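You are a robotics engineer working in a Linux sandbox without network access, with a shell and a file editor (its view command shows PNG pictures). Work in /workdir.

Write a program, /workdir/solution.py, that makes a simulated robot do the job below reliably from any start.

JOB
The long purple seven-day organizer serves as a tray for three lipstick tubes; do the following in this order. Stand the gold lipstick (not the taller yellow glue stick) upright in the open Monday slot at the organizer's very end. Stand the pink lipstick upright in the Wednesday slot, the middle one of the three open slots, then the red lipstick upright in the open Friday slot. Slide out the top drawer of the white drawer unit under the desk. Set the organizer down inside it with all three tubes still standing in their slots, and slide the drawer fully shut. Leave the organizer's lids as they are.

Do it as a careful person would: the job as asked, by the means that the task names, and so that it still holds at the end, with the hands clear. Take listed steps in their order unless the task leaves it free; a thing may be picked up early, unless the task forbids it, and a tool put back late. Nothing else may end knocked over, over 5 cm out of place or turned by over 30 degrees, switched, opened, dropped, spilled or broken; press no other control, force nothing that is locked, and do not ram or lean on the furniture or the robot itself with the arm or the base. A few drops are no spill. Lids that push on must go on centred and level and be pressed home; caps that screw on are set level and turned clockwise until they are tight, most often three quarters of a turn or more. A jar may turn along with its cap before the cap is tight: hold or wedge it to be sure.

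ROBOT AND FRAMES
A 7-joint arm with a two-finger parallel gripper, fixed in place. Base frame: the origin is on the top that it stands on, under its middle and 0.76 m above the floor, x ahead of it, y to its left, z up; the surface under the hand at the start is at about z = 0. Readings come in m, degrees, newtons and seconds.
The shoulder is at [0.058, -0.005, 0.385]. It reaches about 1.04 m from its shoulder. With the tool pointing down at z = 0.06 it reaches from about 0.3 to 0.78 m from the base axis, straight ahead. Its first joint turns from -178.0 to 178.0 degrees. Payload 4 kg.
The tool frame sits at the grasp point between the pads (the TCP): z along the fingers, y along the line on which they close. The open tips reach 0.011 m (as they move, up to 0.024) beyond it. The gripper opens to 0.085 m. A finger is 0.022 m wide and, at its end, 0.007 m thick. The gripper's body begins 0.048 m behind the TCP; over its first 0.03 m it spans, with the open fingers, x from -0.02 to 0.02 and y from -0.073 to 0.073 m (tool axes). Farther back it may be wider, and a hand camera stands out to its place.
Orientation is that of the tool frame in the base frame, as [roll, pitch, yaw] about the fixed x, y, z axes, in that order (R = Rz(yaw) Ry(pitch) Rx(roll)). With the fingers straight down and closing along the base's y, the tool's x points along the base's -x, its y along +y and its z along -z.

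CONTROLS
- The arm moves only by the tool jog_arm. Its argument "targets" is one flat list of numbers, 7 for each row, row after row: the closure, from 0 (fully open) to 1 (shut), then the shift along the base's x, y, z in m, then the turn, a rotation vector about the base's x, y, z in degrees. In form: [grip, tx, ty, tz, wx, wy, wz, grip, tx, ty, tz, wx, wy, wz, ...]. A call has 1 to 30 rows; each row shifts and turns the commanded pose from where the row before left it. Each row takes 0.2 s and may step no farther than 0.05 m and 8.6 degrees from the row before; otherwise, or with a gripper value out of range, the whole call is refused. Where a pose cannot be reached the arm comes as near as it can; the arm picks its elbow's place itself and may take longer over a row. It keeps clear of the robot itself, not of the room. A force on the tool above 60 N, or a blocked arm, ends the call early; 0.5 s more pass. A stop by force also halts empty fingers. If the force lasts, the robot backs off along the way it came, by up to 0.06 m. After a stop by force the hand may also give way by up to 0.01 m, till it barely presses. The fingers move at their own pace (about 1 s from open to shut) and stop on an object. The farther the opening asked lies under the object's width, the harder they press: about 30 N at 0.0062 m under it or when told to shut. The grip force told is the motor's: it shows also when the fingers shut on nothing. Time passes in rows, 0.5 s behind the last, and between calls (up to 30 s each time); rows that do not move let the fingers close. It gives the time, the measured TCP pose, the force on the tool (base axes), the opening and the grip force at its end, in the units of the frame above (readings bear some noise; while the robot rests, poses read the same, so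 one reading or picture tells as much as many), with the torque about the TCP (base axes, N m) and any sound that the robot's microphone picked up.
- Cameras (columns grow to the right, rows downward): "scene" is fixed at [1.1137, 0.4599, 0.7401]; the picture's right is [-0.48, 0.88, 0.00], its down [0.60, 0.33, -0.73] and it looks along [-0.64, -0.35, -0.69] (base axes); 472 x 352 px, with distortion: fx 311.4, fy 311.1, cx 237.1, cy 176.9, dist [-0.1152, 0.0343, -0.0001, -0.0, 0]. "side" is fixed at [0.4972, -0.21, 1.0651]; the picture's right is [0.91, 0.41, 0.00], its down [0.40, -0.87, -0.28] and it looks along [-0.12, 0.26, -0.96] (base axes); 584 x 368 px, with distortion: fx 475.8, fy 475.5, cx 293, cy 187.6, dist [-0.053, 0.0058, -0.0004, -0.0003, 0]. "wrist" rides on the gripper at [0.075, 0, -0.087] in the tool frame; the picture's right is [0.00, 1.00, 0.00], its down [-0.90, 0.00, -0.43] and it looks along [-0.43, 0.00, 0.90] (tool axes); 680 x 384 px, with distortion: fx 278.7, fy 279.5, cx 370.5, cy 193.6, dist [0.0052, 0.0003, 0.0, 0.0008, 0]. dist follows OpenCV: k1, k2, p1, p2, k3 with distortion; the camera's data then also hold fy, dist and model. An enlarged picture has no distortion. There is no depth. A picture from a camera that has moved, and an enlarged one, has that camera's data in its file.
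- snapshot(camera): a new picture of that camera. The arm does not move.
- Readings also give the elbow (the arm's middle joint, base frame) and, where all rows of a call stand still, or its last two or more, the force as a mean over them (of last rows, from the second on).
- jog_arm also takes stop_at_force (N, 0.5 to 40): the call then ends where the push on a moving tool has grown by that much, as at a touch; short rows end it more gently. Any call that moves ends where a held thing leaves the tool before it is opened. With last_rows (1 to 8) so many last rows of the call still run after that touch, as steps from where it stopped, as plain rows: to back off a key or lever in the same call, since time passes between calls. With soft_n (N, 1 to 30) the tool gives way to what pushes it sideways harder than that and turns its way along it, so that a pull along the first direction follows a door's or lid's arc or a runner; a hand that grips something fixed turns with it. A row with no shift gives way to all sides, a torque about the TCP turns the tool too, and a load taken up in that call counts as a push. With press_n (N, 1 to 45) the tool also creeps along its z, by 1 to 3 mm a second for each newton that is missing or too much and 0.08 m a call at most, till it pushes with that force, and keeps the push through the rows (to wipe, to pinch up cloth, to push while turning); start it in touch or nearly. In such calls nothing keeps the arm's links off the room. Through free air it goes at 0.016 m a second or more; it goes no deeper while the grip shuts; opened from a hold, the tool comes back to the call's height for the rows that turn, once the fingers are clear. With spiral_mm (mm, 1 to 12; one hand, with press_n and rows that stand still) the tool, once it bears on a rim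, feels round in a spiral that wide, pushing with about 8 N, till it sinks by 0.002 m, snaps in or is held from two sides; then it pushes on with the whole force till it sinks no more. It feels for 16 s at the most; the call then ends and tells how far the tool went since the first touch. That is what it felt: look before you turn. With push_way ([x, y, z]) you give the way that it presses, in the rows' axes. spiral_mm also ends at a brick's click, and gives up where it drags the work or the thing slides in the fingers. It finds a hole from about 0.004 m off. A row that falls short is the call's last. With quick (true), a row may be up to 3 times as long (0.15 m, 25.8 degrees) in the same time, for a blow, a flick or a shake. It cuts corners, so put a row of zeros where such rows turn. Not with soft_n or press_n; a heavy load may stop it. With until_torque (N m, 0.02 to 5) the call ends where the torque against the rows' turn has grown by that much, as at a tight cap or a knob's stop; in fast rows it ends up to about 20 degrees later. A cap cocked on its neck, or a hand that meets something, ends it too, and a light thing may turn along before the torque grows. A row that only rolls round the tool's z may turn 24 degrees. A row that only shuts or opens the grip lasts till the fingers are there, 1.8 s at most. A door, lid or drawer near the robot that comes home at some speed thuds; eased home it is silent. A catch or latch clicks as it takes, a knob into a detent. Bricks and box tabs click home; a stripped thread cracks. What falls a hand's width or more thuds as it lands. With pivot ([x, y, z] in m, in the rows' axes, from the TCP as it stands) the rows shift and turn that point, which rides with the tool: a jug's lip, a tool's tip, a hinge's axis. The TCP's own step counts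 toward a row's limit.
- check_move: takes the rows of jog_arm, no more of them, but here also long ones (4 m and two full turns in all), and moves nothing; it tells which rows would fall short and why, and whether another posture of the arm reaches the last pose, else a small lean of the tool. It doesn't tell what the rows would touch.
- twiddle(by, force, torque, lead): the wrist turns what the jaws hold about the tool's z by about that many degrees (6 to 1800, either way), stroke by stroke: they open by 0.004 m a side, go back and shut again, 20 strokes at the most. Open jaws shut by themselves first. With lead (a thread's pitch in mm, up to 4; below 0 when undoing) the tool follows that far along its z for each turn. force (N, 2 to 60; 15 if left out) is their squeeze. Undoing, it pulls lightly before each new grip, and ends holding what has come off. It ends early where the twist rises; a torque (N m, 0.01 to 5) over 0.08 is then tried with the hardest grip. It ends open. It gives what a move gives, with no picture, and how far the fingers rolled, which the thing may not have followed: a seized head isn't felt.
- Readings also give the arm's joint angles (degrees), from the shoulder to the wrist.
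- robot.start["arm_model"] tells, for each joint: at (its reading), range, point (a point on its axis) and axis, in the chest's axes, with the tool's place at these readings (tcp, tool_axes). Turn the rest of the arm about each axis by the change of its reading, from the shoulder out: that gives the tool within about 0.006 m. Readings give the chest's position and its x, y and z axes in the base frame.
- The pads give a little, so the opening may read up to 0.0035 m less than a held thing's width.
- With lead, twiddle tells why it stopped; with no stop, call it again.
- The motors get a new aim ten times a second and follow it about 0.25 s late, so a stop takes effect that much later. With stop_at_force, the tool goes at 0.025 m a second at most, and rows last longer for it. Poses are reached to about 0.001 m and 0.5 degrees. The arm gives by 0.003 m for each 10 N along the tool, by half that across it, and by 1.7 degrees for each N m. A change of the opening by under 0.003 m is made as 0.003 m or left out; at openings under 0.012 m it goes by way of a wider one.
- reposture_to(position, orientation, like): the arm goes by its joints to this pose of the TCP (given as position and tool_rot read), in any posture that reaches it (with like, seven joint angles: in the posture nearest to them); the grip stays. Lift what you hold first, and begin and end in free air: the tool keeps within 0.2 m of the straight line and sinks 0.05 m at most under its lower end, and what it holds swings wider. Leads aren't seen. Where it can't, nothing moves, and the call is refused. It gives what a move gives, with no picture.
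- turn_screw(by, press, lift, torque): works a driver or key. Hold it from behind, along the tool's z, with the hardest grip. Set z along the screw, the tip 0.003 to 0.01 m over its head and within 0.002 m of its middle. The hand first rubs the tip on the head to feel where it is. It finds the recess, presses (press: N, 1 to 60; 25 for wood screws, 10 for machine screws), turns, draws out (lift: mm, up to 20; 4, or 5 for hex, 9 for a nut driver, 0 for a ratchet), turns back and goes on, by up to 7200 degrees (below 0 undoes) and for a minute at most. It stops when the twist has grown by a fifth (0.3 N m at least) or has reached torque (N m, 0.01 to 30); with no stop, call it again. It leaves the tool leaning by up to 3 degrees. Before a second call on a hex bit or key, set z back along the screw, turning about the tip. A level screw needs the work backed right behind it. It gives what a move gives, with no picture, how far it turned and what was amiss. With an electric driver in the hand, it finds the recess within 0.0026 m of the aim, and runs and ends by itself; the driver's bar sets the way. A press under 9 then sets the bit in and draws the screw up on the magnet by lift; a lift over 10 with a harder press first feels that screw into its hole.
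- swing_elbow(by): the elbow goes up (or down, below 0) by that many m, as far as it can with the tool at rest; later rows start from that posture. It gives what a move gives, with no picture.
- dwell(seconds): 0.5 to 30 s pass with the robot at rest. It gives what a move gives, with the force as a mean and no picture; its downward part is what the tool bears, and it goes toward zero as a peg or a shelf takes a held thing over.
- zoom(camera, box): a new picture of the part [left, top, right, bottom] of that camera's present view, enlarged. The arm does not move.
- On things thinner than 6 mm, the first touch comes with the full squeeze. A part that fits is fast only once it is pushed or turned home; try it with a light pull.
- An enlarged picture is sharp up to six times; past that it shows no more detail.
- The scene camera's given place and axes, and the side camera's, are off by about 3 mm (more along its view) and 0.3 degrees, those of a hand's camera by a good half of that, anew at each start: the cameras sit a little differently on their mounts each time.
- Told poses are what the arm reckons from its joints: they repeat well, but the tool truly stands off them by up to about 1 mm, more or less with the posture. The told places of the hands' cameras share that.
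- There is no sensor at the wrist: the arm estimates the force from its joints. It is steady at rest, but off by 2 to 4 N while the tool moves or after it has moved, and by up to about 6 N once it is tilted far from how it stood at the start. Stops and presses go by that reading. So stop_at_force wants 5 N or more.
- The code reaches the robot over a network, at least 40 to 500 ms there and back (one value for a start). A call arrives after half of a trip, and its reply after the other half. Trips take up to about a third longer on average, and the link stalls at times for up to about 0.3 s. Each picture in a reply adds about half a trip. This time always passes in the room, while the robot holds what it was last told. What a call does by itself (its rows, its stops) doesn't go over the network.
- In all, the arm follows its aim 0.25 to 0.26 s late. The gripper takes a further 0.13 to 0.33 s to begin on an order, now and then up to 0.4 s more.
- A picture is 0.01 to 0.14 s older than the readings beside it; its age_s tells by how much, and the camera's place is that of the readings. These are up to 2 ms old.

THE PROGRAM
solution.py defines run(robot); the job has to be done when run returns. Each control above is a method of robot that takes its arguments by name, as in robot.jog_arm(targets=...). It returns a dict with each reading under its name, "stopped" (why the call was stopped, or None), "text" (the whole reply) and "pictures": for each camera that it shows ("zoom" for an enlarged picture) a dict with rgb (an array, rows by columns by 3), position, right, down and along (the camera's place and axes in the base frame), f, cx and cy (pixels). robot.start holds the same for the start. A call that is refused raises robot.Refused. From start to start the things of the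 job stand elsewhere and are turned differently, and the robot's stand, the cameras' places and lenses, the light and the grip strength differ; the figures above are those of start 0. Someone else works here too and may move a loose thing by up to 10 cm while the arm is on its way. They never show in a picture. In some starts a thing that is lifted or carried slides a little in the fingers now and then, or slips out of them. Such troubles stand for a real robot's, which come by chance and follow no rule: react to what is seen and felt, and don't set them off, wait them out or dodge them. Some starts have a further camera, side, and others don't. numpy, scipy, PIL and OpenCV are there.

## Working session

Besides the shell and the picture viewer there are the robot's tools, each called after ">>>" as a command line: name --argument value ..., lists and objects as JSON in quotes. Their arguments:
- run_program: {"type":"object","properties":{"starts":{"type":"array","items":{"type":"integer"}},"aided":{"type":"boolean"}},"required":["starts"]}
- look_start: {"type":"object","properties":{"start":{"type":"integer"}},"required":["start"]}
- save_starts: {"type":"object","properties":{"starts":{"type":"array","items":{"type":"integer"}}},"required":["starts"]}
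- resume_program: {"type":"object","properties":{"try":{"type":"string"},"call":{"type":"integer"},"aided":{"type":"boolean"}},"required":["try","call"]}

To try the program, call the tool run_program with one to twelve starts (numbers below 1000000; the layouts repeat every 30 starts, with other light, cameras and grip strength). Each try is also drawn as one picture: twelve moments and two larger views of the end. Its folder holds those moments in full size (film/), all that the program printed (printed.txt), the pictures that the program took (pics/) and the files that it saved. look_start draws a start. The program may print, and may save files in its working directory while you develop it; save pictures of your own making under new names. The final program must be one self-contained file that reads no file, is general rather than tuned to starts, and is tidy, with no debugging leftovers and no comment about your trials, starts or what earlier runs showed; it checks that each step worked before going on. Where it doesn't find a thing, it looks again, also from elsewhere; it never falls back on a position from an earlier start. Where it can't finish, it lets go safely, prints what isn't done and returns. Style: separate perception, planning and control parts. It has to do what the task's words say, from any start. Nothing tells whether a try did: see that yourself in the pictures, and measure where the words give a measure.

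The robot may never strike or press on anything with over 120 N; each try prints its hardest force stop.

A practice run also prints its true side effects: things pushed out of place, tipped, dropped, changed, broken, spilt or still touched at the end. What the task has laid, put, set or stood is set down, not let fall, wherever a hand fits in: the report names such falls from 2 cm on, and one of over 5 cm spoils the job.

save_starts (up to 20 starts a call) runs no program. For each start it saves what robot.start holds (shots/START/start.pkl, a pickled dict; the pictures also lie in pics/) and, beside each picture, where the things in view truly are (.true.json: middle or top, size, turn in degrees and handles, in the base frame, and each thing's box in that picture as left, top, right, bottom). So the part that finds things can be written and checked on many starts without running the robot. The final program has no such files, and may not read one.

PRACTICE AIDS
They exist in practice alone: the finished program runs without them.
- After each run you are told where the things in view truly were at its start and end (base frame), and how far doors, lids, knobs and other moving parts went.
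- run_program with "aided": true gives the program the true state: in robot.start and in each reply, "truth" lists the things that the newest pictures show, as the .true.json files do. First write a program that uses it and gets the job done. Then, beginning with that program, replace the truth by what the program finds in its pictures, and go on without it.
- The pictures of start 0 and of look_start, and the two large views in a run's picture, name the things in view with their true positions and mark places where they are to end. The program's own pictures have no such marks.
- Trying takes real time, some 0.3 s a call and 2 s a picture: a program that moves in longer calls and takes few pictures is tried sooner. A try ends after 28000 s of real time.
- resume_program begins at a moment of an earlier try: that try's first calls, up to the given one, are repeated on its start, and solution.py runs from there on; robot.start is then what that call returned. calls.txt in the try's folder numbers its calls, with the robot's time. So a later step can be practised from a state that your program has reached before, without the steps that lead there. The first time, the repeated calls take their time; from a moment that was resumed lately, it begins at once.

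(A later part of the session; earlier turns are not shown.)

View /tmp/scene.png

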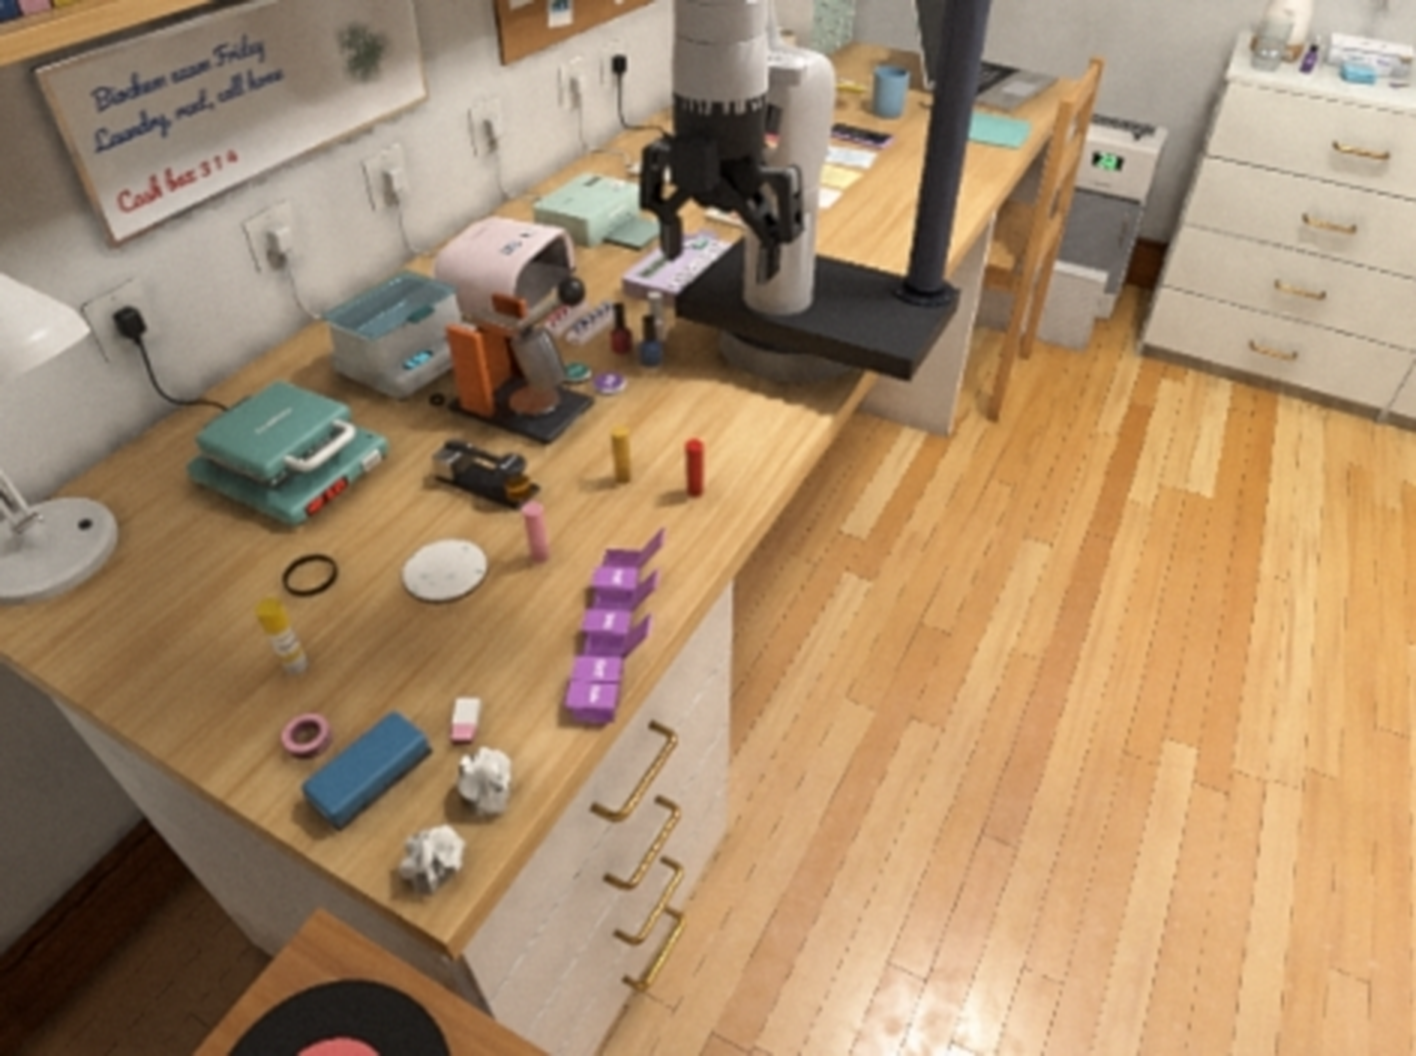

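View /tmp/wrist.png

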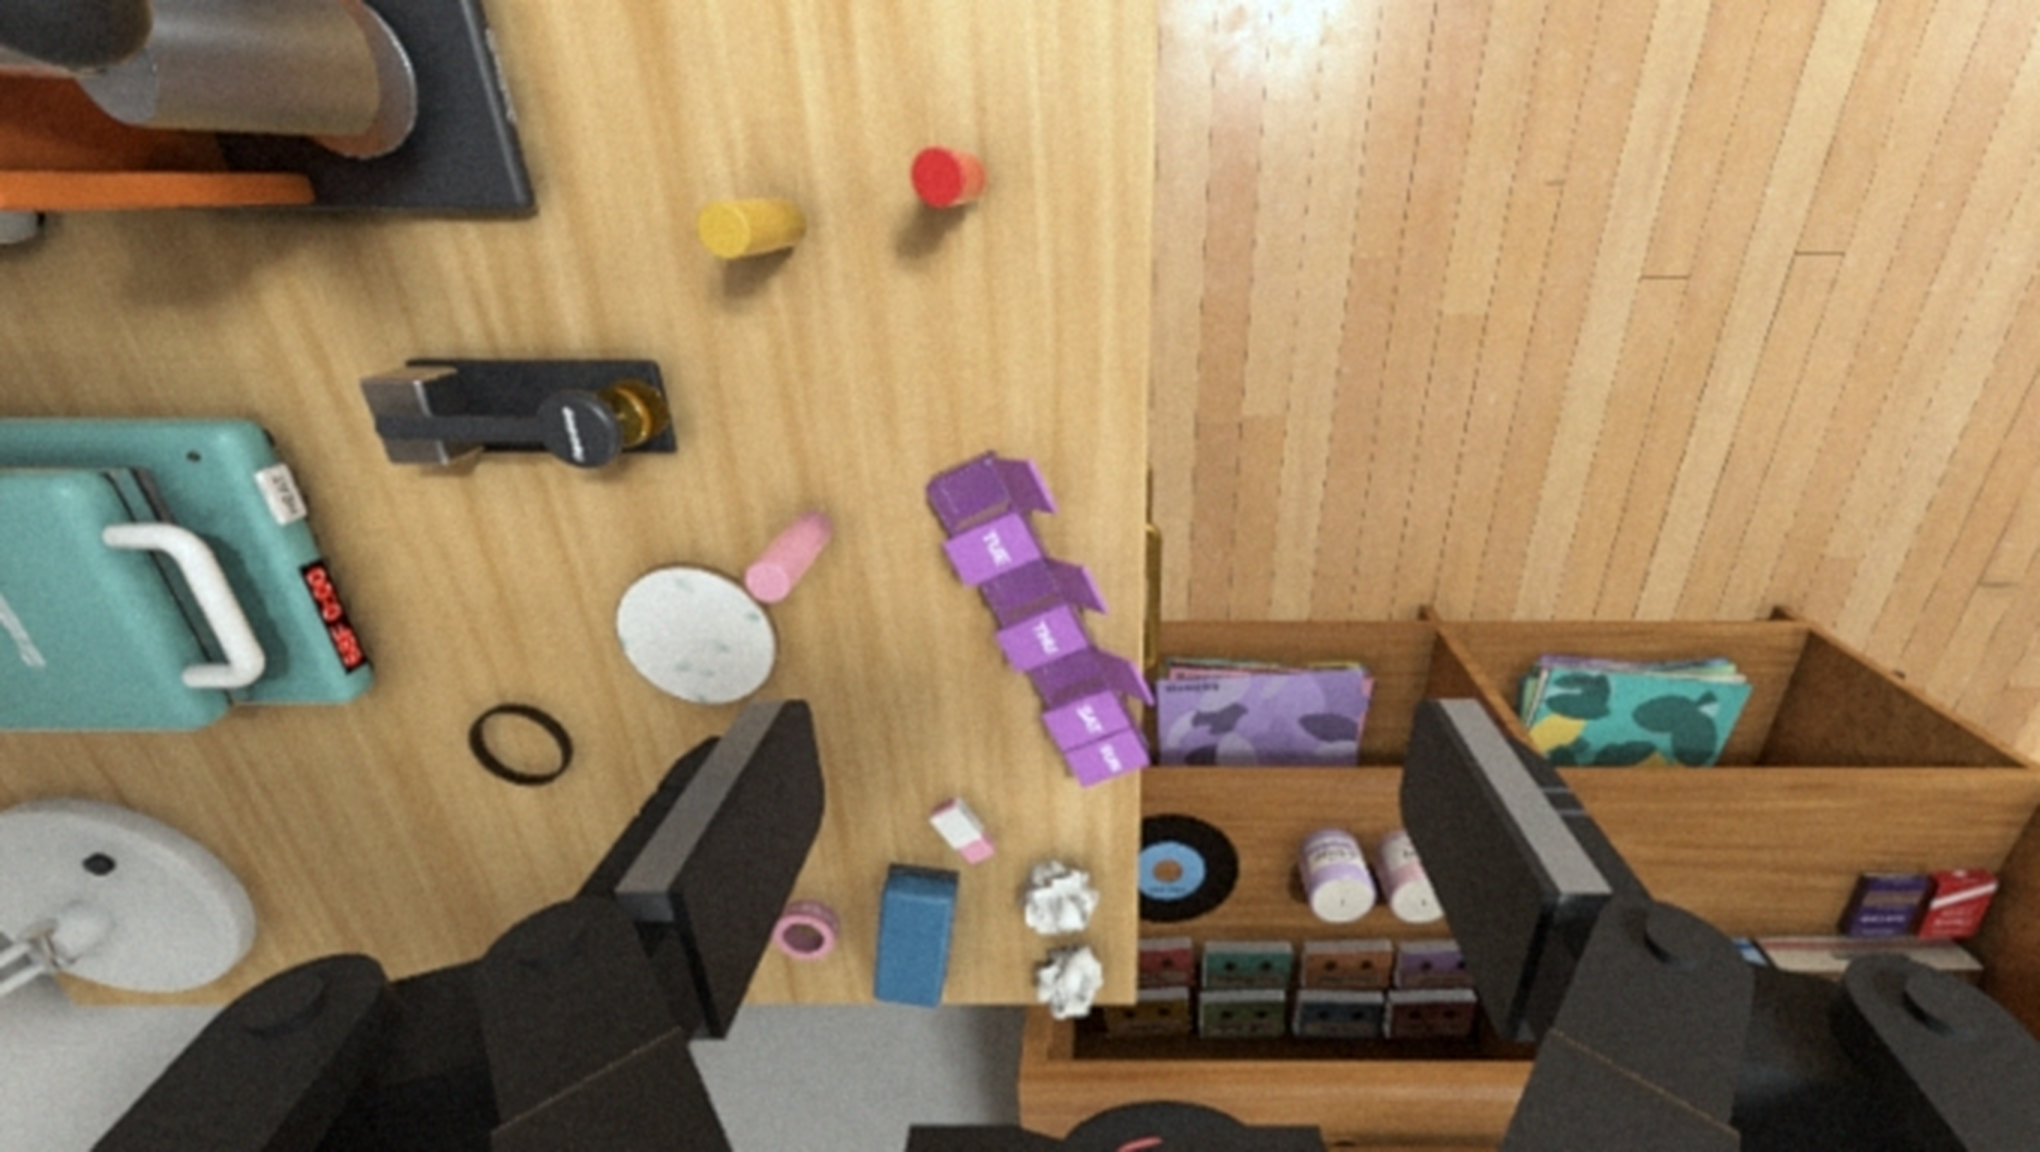

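```bash
cd /workdir; cat > mont.py <<'E'
import sys
from PIL import Image, ImageDraw
def mont(files,out,cols,scale=1,labels=None):
    ims=[Image.open(f).convert('RGB') if isinstance(f,str) else Image.fromarray(f) for f in files]
    w=int(max(i.width for i in ims)*scale);h=int(max(i.height for i in ims)*scale)
    rows=(len(ims)+cols-1)//cols
    M=Image.new('RGB',(w*cols,h*rows))
    for k,i in enumerate(ims):
        i=i.resize((int(i.width*scale),int(i.height*scale)),Image.LANCZOS)
        ImageDraw.Draw(i).text((3,3),str(labels[k]) if labels else (files[k][-40:] if isinstance(files[k],str) else str(k)),fill=(0,255,0))
        M.paste(i,((k%cols)*w,(k//cols)*h))
    M.save(out)
if __name__=='__main__':
    mont(sys.argv[4:],sys.argv[1],int(sys.argv[2]),float(sys.argv[3]))
E
python3 -c "
from mont import mont
mont([f'shots/{s}/pics/000_scene.png' for s in range(0,16)],'/tmp/a.png',4)
mont([f'shots/{s}/pics/000_scene.png' for s in range(16,30)],'/tmp/b.png',4)
mont([f'shots/{s}/pics/000_wrist.png' for s in range(0,15)],'/tmp/c.png',3)
mont([f'shots/{s}/pics/000_wrist.png' for s in range(15,30)],'/tmp/d.png',3)
"
```

```text
(no output)
```

View /tmp/a.png

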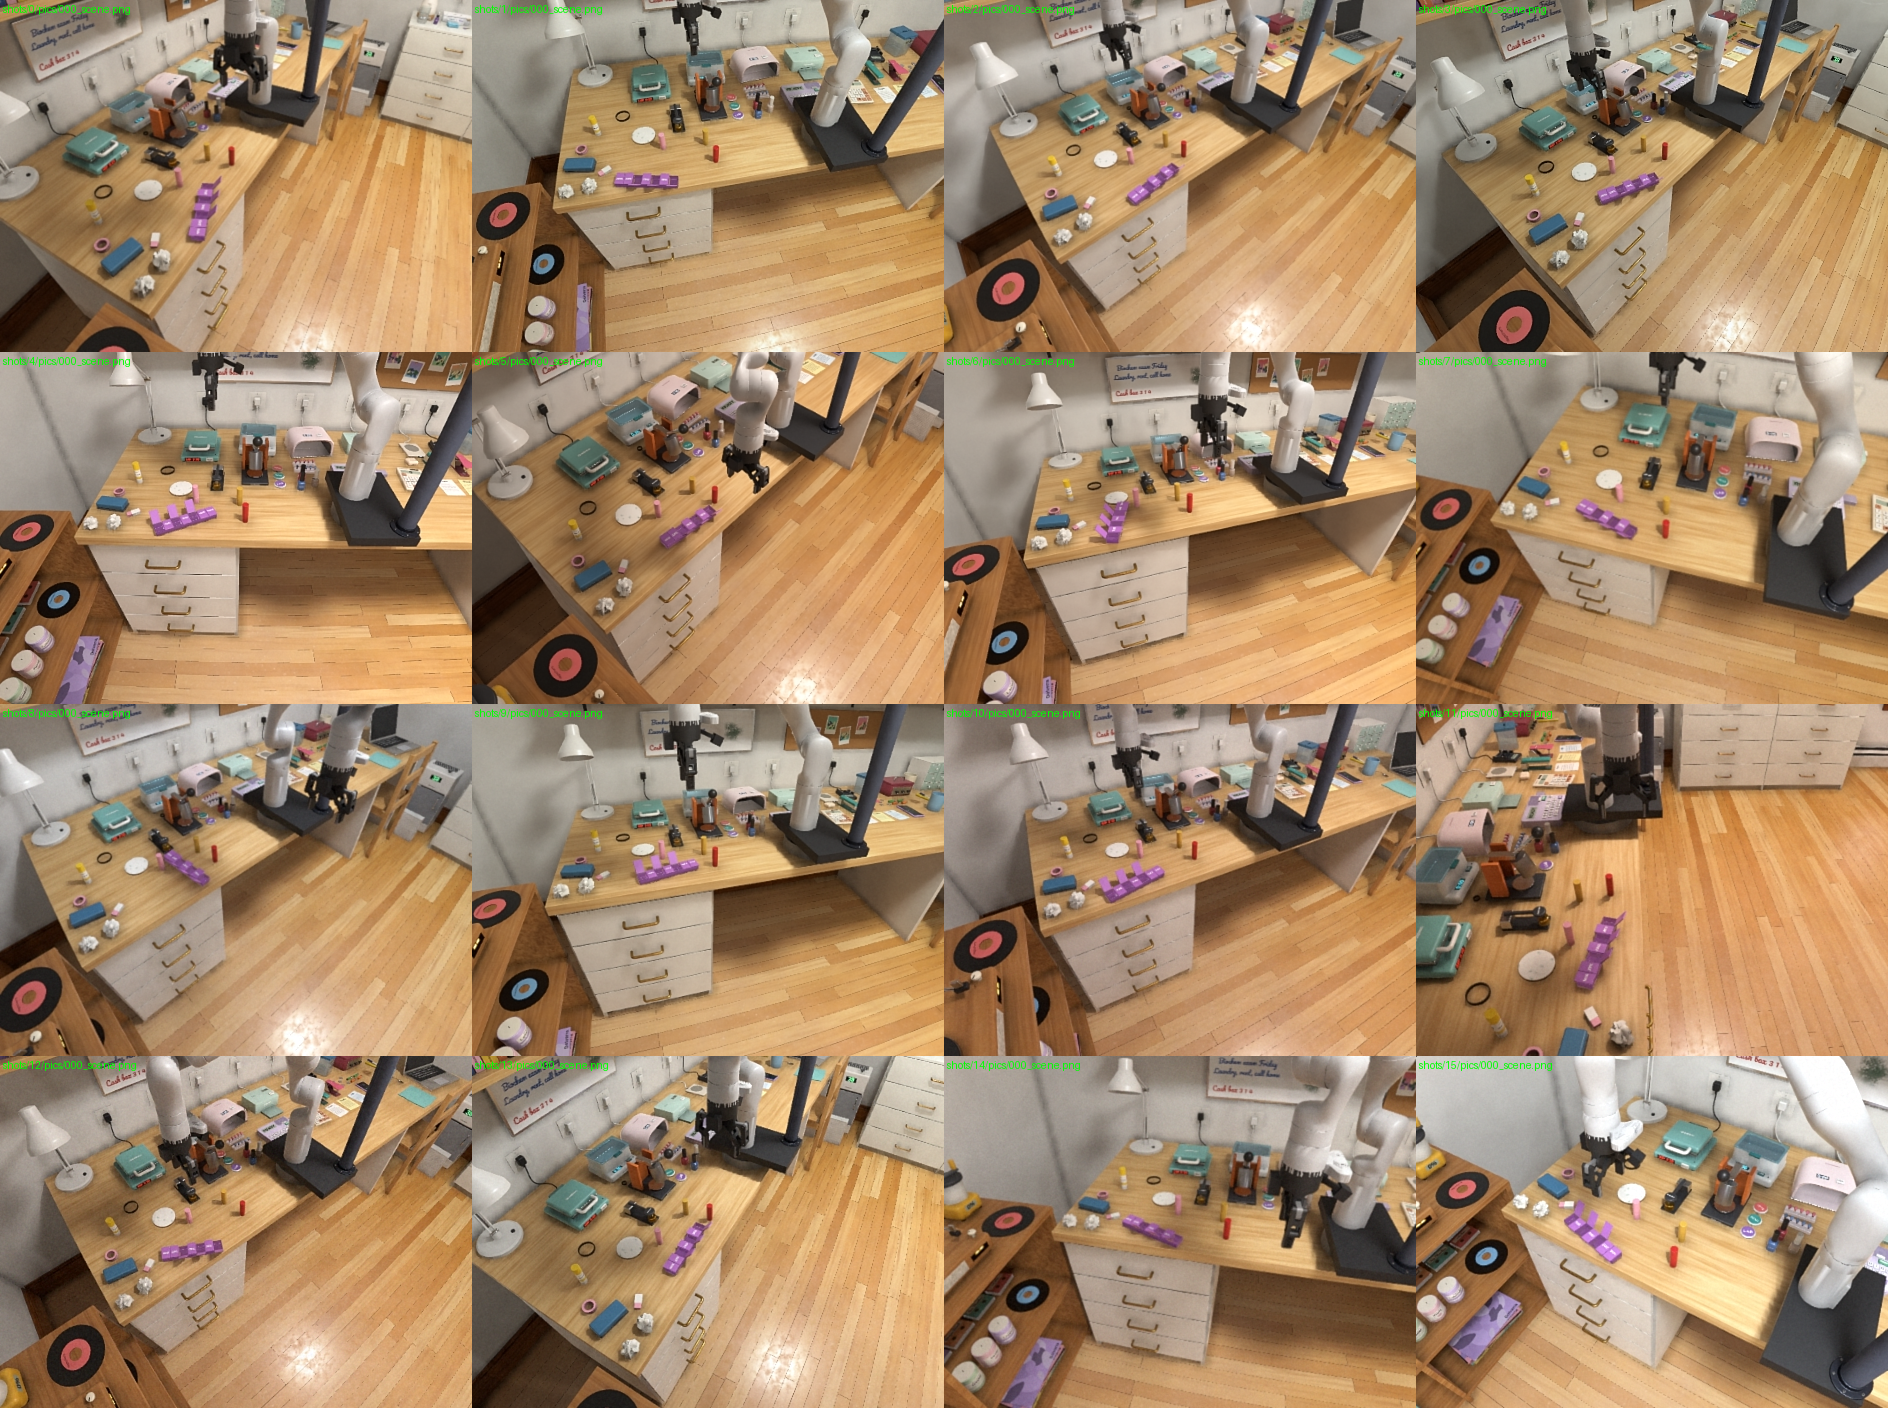

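View /tmp/b.png

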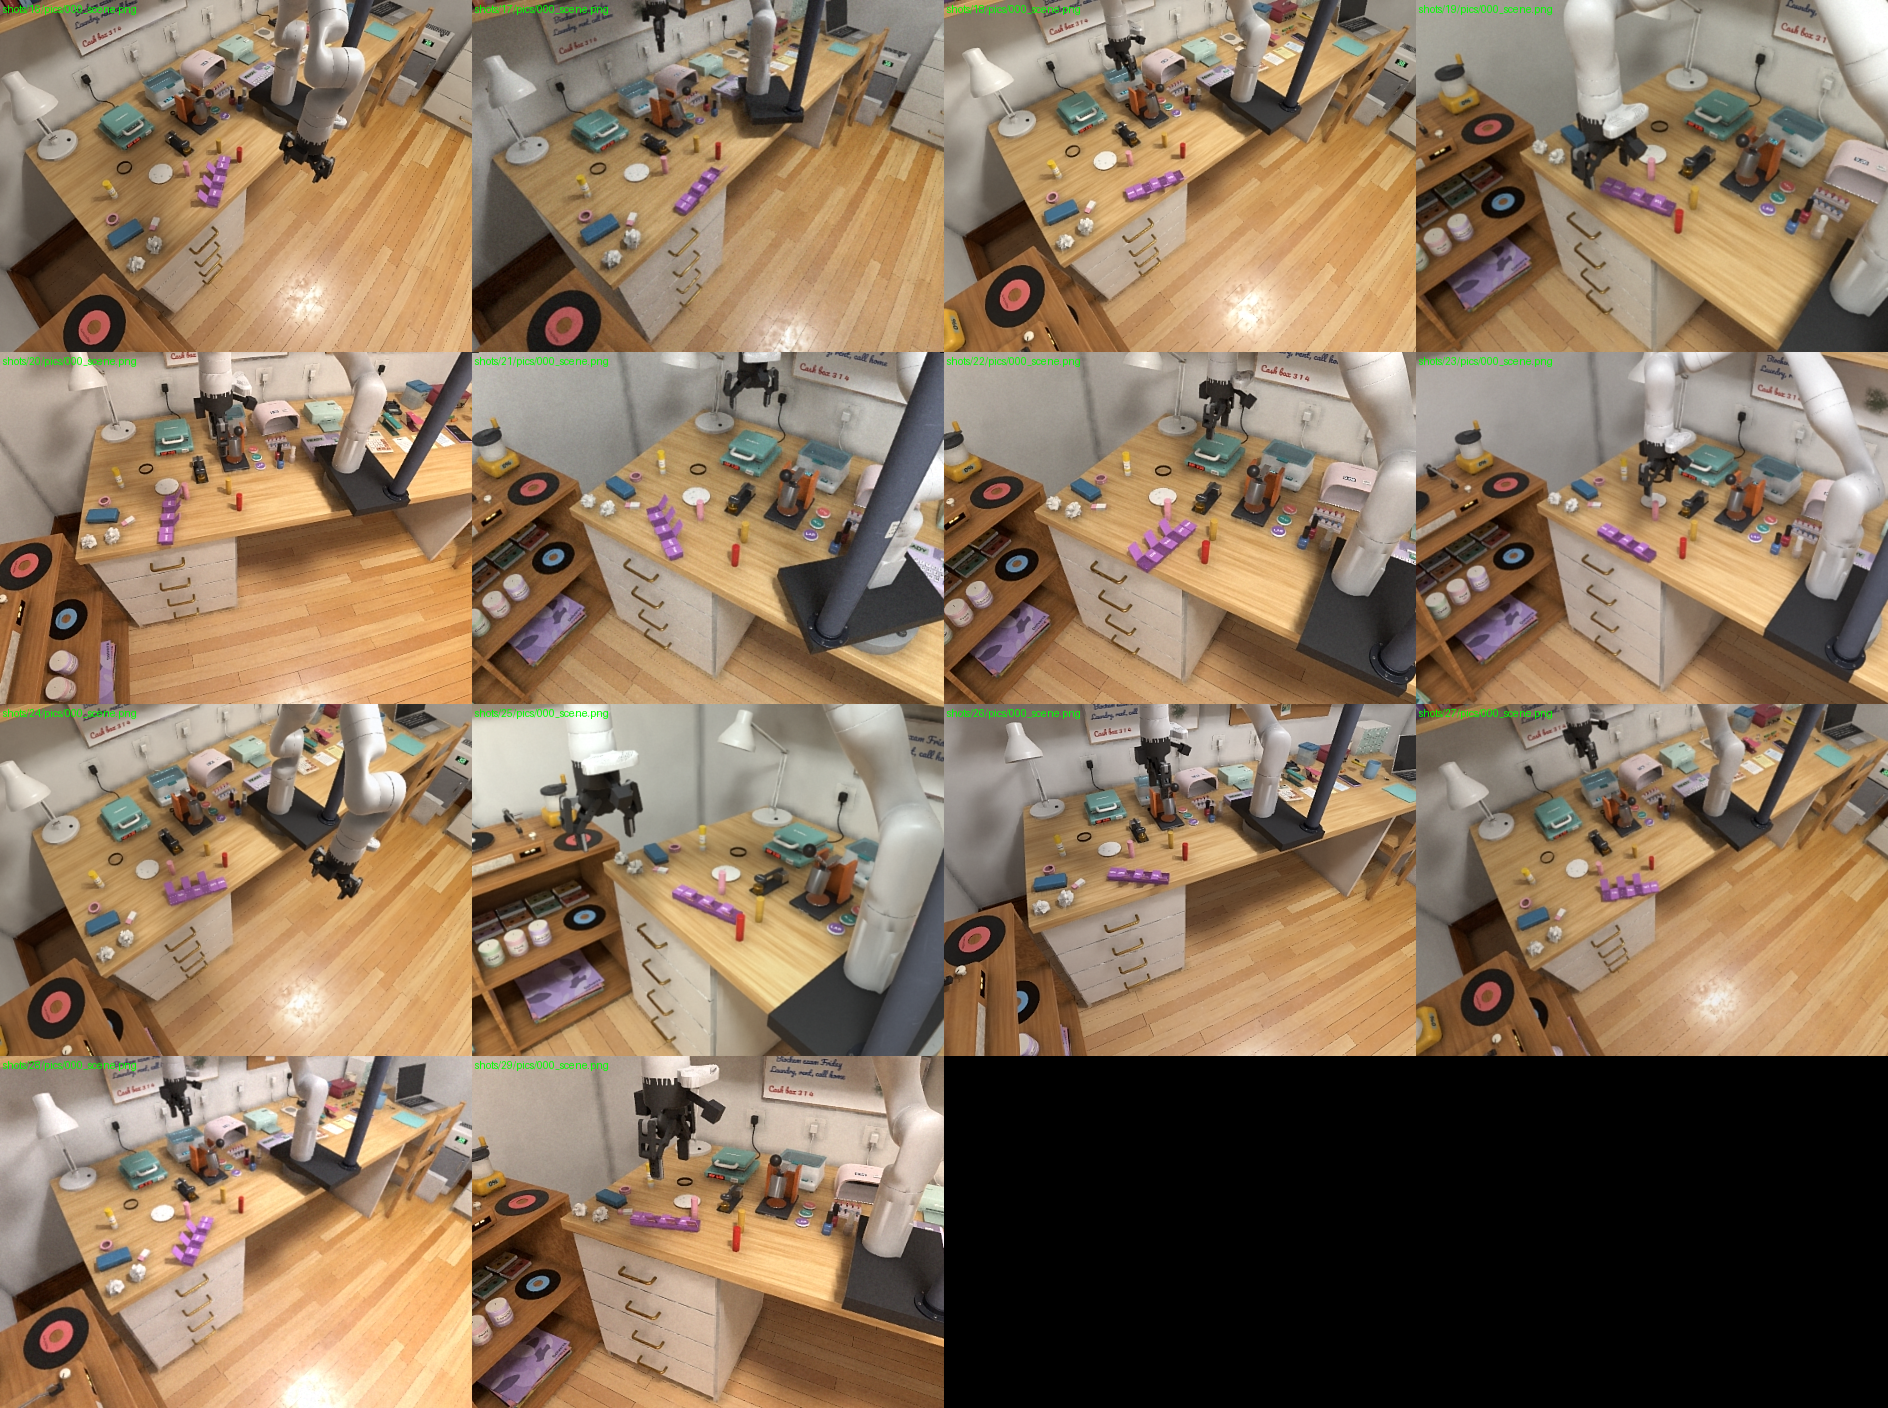

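View /tmp/c.png

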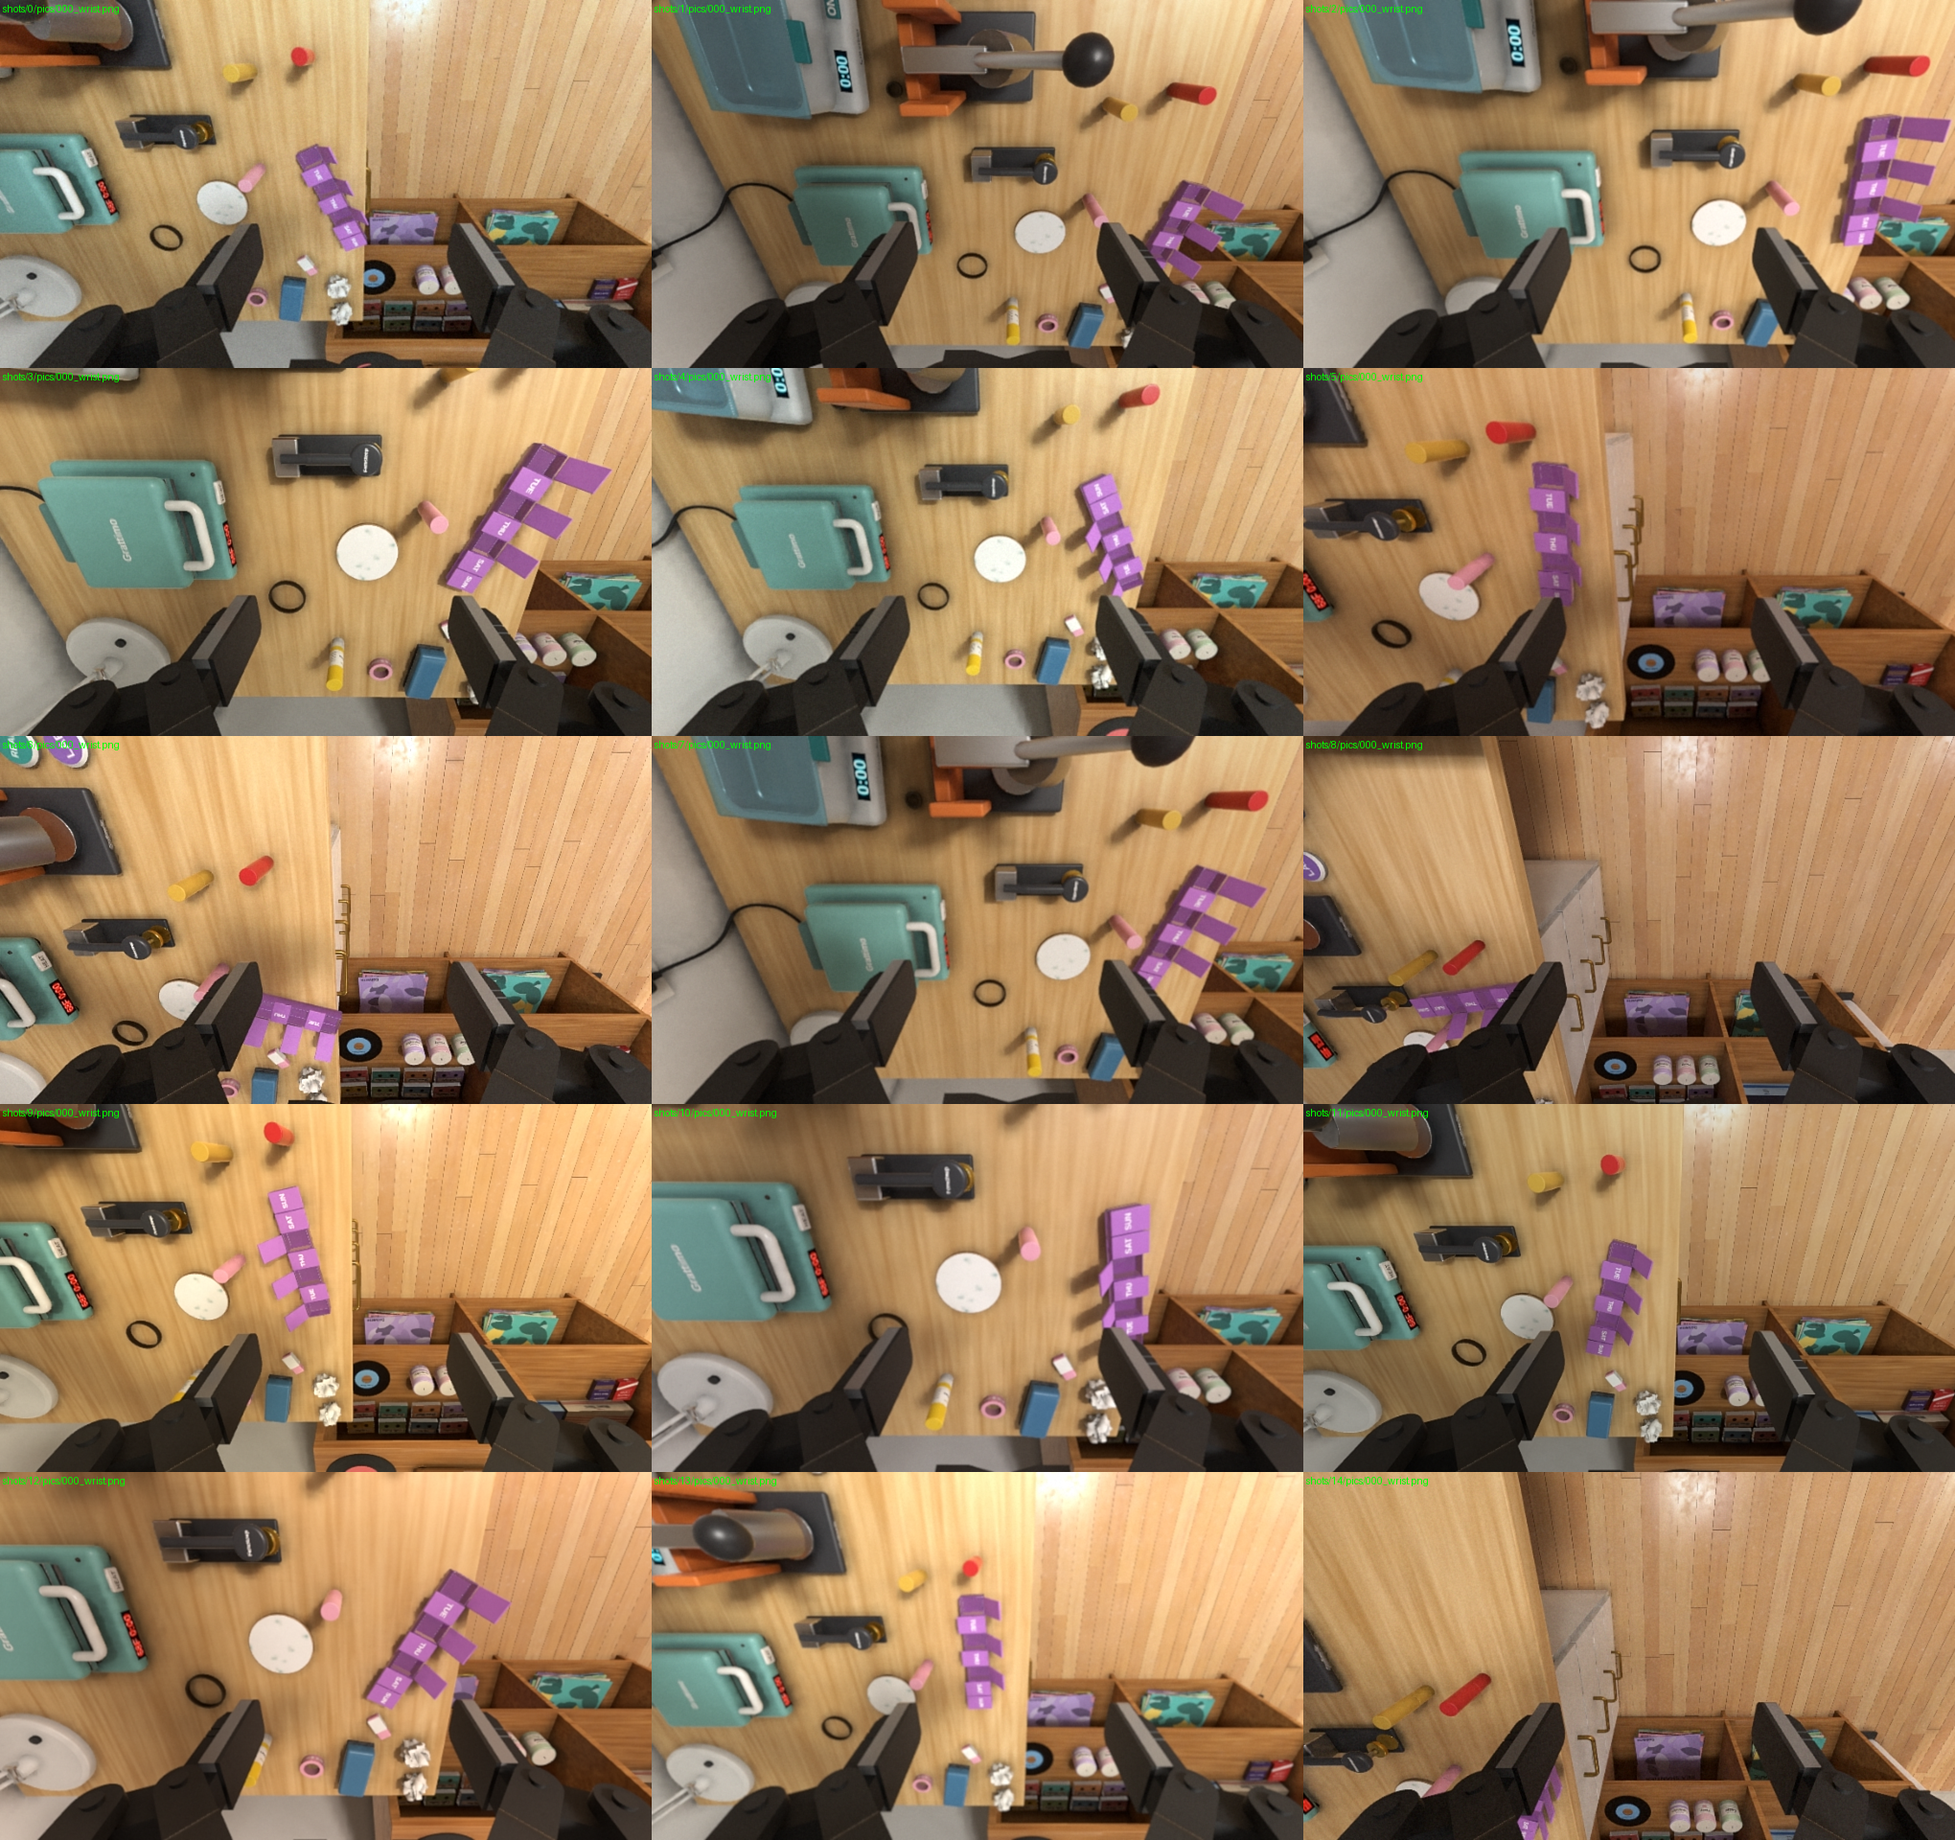

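```bash
cd /workdir; python3 - <<'E'
import pickle
for s in range(30):
    st=pickle.load(open(f'shots/{s}/start.pkl','rb'))
    print(s,st['position'],st['joint angles'],st['elbow'], list(st['pictures']))
E
cat > solution.py <<'E'
import numpy as np, pickle
from scipy.spatial.transform import Rotation as Rot
from PIL import Image
def rot(r): return Rot.from_euler('xyz',r['tool_rot'],degrees=True).as_matrix()
def down(yaw,tilt=0):
    return (Rot.from_euler('z',yaw,degrees=True)*Rot.from_euler('y',-tilt,degrees=True)).as_matrix()@np.diag([-1,1,-1.])
class Arm:
    def __init__(s,robot): s.robot=robot; s.r=robot.start; s.grip=0
    def rows(s,p,R,step=0.04,ang=7):
        d=np.array(p)-np.array(s.r['position']); w=Rot.from_matrix(R@rot(s.r).T).as_rotvec(degrees=True)
        n=int(max(1,np.ceil(np.linalg.norm(d)/step),np.ceil(np.linalg.norm(w)/ang)))
        return [float(v) for v in [s.grip,*(d/n),*(w/n)]*n]
    def go(s,p,R,**k):
        s.r=s.robot.jog_arm(targets=s.rows(p,R),**k)
        print('go',np.round(p,4),'->',s.r['position'],s.r['tool_rot'],s.r['joint angles'],s.r['stopped'],list(s.r['pictures']),s.r['time'])
        return s.r
def run(robot):
    a=Arm(robot)
    print([m for m in dir(robot) if not m.startswith('_')])
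    r=a.go([0.58,0.06,0.16],down(24))
    print(r['text']); print(r.keys())
    r=robot.dwell(seconds=1); print(r['text'])
    r=robot.snapshot(camera='wrist'); print(r['text'],r.keys())
    z=robot.zoom(camera='wrist',box=[270,20,470,220]); print(z['text'],z.keys(),{k:(v if k!='rgb' else v.shape) for k,v in z['pictures']['zoom'].items()})
    z=robot.zoom(camera='wrist',box=[0,0,680,384]); print({k:(v if k!='rgb' else v.shape) for k,v in z['pictures']['zoom'].items()})
    z=robot.zoom(camera='wrist',box=[200,0,540,384]); print({k:(v if k!='rgb' else v.shape) for k,v in z['pictures']['zoom'].items()})
    z=robot.zoom(camera='scene',box=[150,200,270,340]); print({k:(v if k!='rgb' else v.shape) for k,v in z['pictures']['zoom'].items()})
    r=robot.check_move(targets=[0,0.4,0,0,0,0,0]); print(r)
    r=robot.check_move(targets=[0,0.04,0,0,0,0,0]); print(r)
    r=robot.check_move(targets=[0,0,0,0,0,0,-90]); print(r)
    r=robot.check_move(targets=[0,0,0,0,0,0,90]); print(r)
    r=a.go([0.56,0.02,0.14],down(90,20))
    z=robot.zoom(camera='wrist',box=[200,0,540,250])
    r=a.go([0.56,0.3,0.14],down(90,0))
    r=a.go([0.6,0.3,0.0],down(90,-40))
    z=robot.zoom(camera='wrist',box=[100,0,540,384])
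E
```

```text
0 [0.4453, 0.1096, 0.3584] [-17.8, 21.4, -46.1, 96.4, 16.3, 69.2, 147.7] [0.1999, -0.053, 0.778] ['scene', 'wrist', 'side']
1 [0.5032, -0.2013, 0.3219] [-3.4, 30.2, 33.7, 86.1, -17.5, 68.9, -140.2] [0.274, -0.019, 0.7472] ['scene', 'wrist', 'side']
2 [0.4864, -0.2427, 0.3063] [-14.7, 30.3, 23.8, 86.8, -12.9, 65.6, -139.1] [0.266, -0.0599, 0.7469] ['scene', 'wrist', 'side']
3 [0.5211, -0.1576, 0.2855] [7.0, 34.4, 42.0, 90.0, -24.7, 65.1, -139.3] [0.3, 0.0229, 0.73] ['scene', 'wrist', 'side']
4 [0.5277, -0.1294, 0.3499] [15.5, 32.5, 51.9, 83.7, -25.8, 76.2, -141.8] [0.284, 0.054, 0.7369] ['scene', 'wrist', 'side']
5 [0.5389, 0.2055, 0.2869] [3.4, 39.2, -35.1, 80.3, 23.2, 67.7, 138.8] [0.323, 0.009, 0.7129] ['scene', 'wrist', 'side']
6 [0.4568, 0.166, 0.2934] [-3.5, 28.2, -37.9, 98.4, 19.5, 60.2, 139.0] [0.2541, -0.0189, 0.7579] ['scene', 'wrist', 'side']
7 [0.4886, -0.2397, 0.3119] [-12.1, 30.5, 27.6, 86.2, -14.8, 66.9, -137.8] [0.2702, -0.051, 0.7461] ['scene', 'wrist', 'side']
8 [0.2557, 0.3551, 0.3208] [56.6, 18.5, -5.8, 100.9, 2.2, 60.7, 117.1] [0.1379, 0.1081, 0.784] ['scene', 'wrist', 'side']
9 [0.5267, 0.1338, 0.3462] [-11.9, 34.6, -47.8, 81.6, 25.8, 75.1, 142.6] [0.288, -0.056, 0.7341] ['scene', 'wrist', 'side']
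10 [0.5367, -0.0856, 0.2646] [17.5, 36.6, 45.0, 92.4, -28.3, 62.9, -145.0] [0.3049, 0.07, 0.7199] ['scene', 'wrist', 'side']
11 [0.4916, 0.0962, 0.3302] [-19.2, 30.1, -48.7, 92.0, 23.8, 68.8, 145.5] [0.2529, -0.0751, 0.751] ['scene', 'wrist', 'side']
12 [0.5424, -0.032, 0.2807] [24.2, 35.3, 45.5, 91.2, -27.0, 65.0, -152.4] [0.2882, 0.095, 0.726] ['scene', 'wrist', 'side']
13 [0.4505, 0.0922, 0.3606] [-20.7, 21.4, -46.6, 96.1, 16.6, 69.5, 150.2] [0.197, -0.0601, 0.778] ['scene', 'wrist', 'side']
14 [0.2992, 0.2965, 0.2579] [43.8, 21.1, -9.3, 111.3, 4.5, 47.9, 124.5] [0.1718, 0.1002, 0.7778] ['scene', 'wrist', 'side']
15 [0.5886, 0.069, 0.2577] [-20.0, 49.0, -53.7, 79.8, 40.0, 71.1, 143.0] [0.352, -0.1152, 0.665] ['scene', 'wrist', 'side']
16 [0.4379, 0.321, 0.275] [33.9, 32.7, -9.9, 87.5, 6.1, 60.5, 134.7] [0.251, 0.1221, 0.7389] ['scene', 'wrist', 'side']
17 [0.4489, 0.1, 0.3605] [-19.4, 21.4, -46.5, 96.1, 16.5, 69.5, 149.1] [0.198, -0.0569, 0.7782] ['scene', 'wrist', 'side']
18 [0.4621, -0.2444, 0.2594] [-15.9, 31.2, 23.4, 95.2, -14.2, 56.6, -135.8] [0.2699, -0.066, 0.7434] ['scene', 'wrist', 'side']
19 [0.5409, 0.1907, 0.2663] [0.5, 40.7, -37.0, 82.9, 25.7, 65.0, 138.2] [0.3322, -0.004, 0.7059] ['scene', 'wrist', 'side']
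20 [0.5367, 0.0898, 0.3356] [-21.3, 38.3, -56.6, 83.0, 32.3, 75.8, 142.7] [0.2961, -0.1009, 0.7181] ['scene', 'wrist', 'side']
21 [0.5103, 0.1862, 0.3307] [-1.0, 33.1, -38.8, 83.2, 21.2, 71.2, 139.9] [0.286, -0.0111, 0.7391] ['scene', 'wrist', 'side']
22 [0.5108, -0.1844, 0.2759] [-0.1, 33.7, 35.5, 90.8, -21.3, 62.3, -138.9] [0.2959, -0.0071, 0.7331] ['scene', 'wrist', 'side']
23 [0.5385, 0.0715, 0.255] [-22.3, 43.6, -53.3, 90.7, 37.5, 65.2, 140.2] [0.3219, -0.1162, 0.6931] ['scene', 'wrist', 'side']
24 [0.2936, 0.4142, 0.2579] [55.5, 31.3, -7.4, 93.3, 4.6, 55.6, 115.6] [0.1881, 0.177, 0.7451] ['scene', 'wrist', 'side']
25 [0.4657, 0.3024, 0.3313] [29.2, 30.8, -12.1, 79.7, 6.5, 70.1, 138.1] [0.25, 0.1, 0.747] ['scene', 'wrist', 'side']
26 [0.5251, 0.0802, 0.3301] [-22.9, 36.7, -55.5, 86.1, 30.8, 73.5, 143.8] [0.284, -0.1032, 0.7248] ['scene', 'wrist', 'side']
27 [0.4766, -0.262, 0.3606] [-16.7, 27.8, 25.1, 80.4, -11.8, 74.4, -137.6] [0.2477, -0.063, 0.7559] ['scene', 'wrist', 'side']
28 [0.498, -0.2168, 0.3132] [-6.8, 30.5, 31.1, 86.8, -16.5, 67.1, -139.1] [0.274, -0.0319, 0.7458] ['scene', 'wrist', 'side']
29 [0.4644, 0.2818, 0.3471] [22.2, 29.3, -20.3, 80.5, 10.3, 72.0, 136.7] [0.2508, 0.0719, 0.7531] ['scene', 'wrist', 'side']
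```

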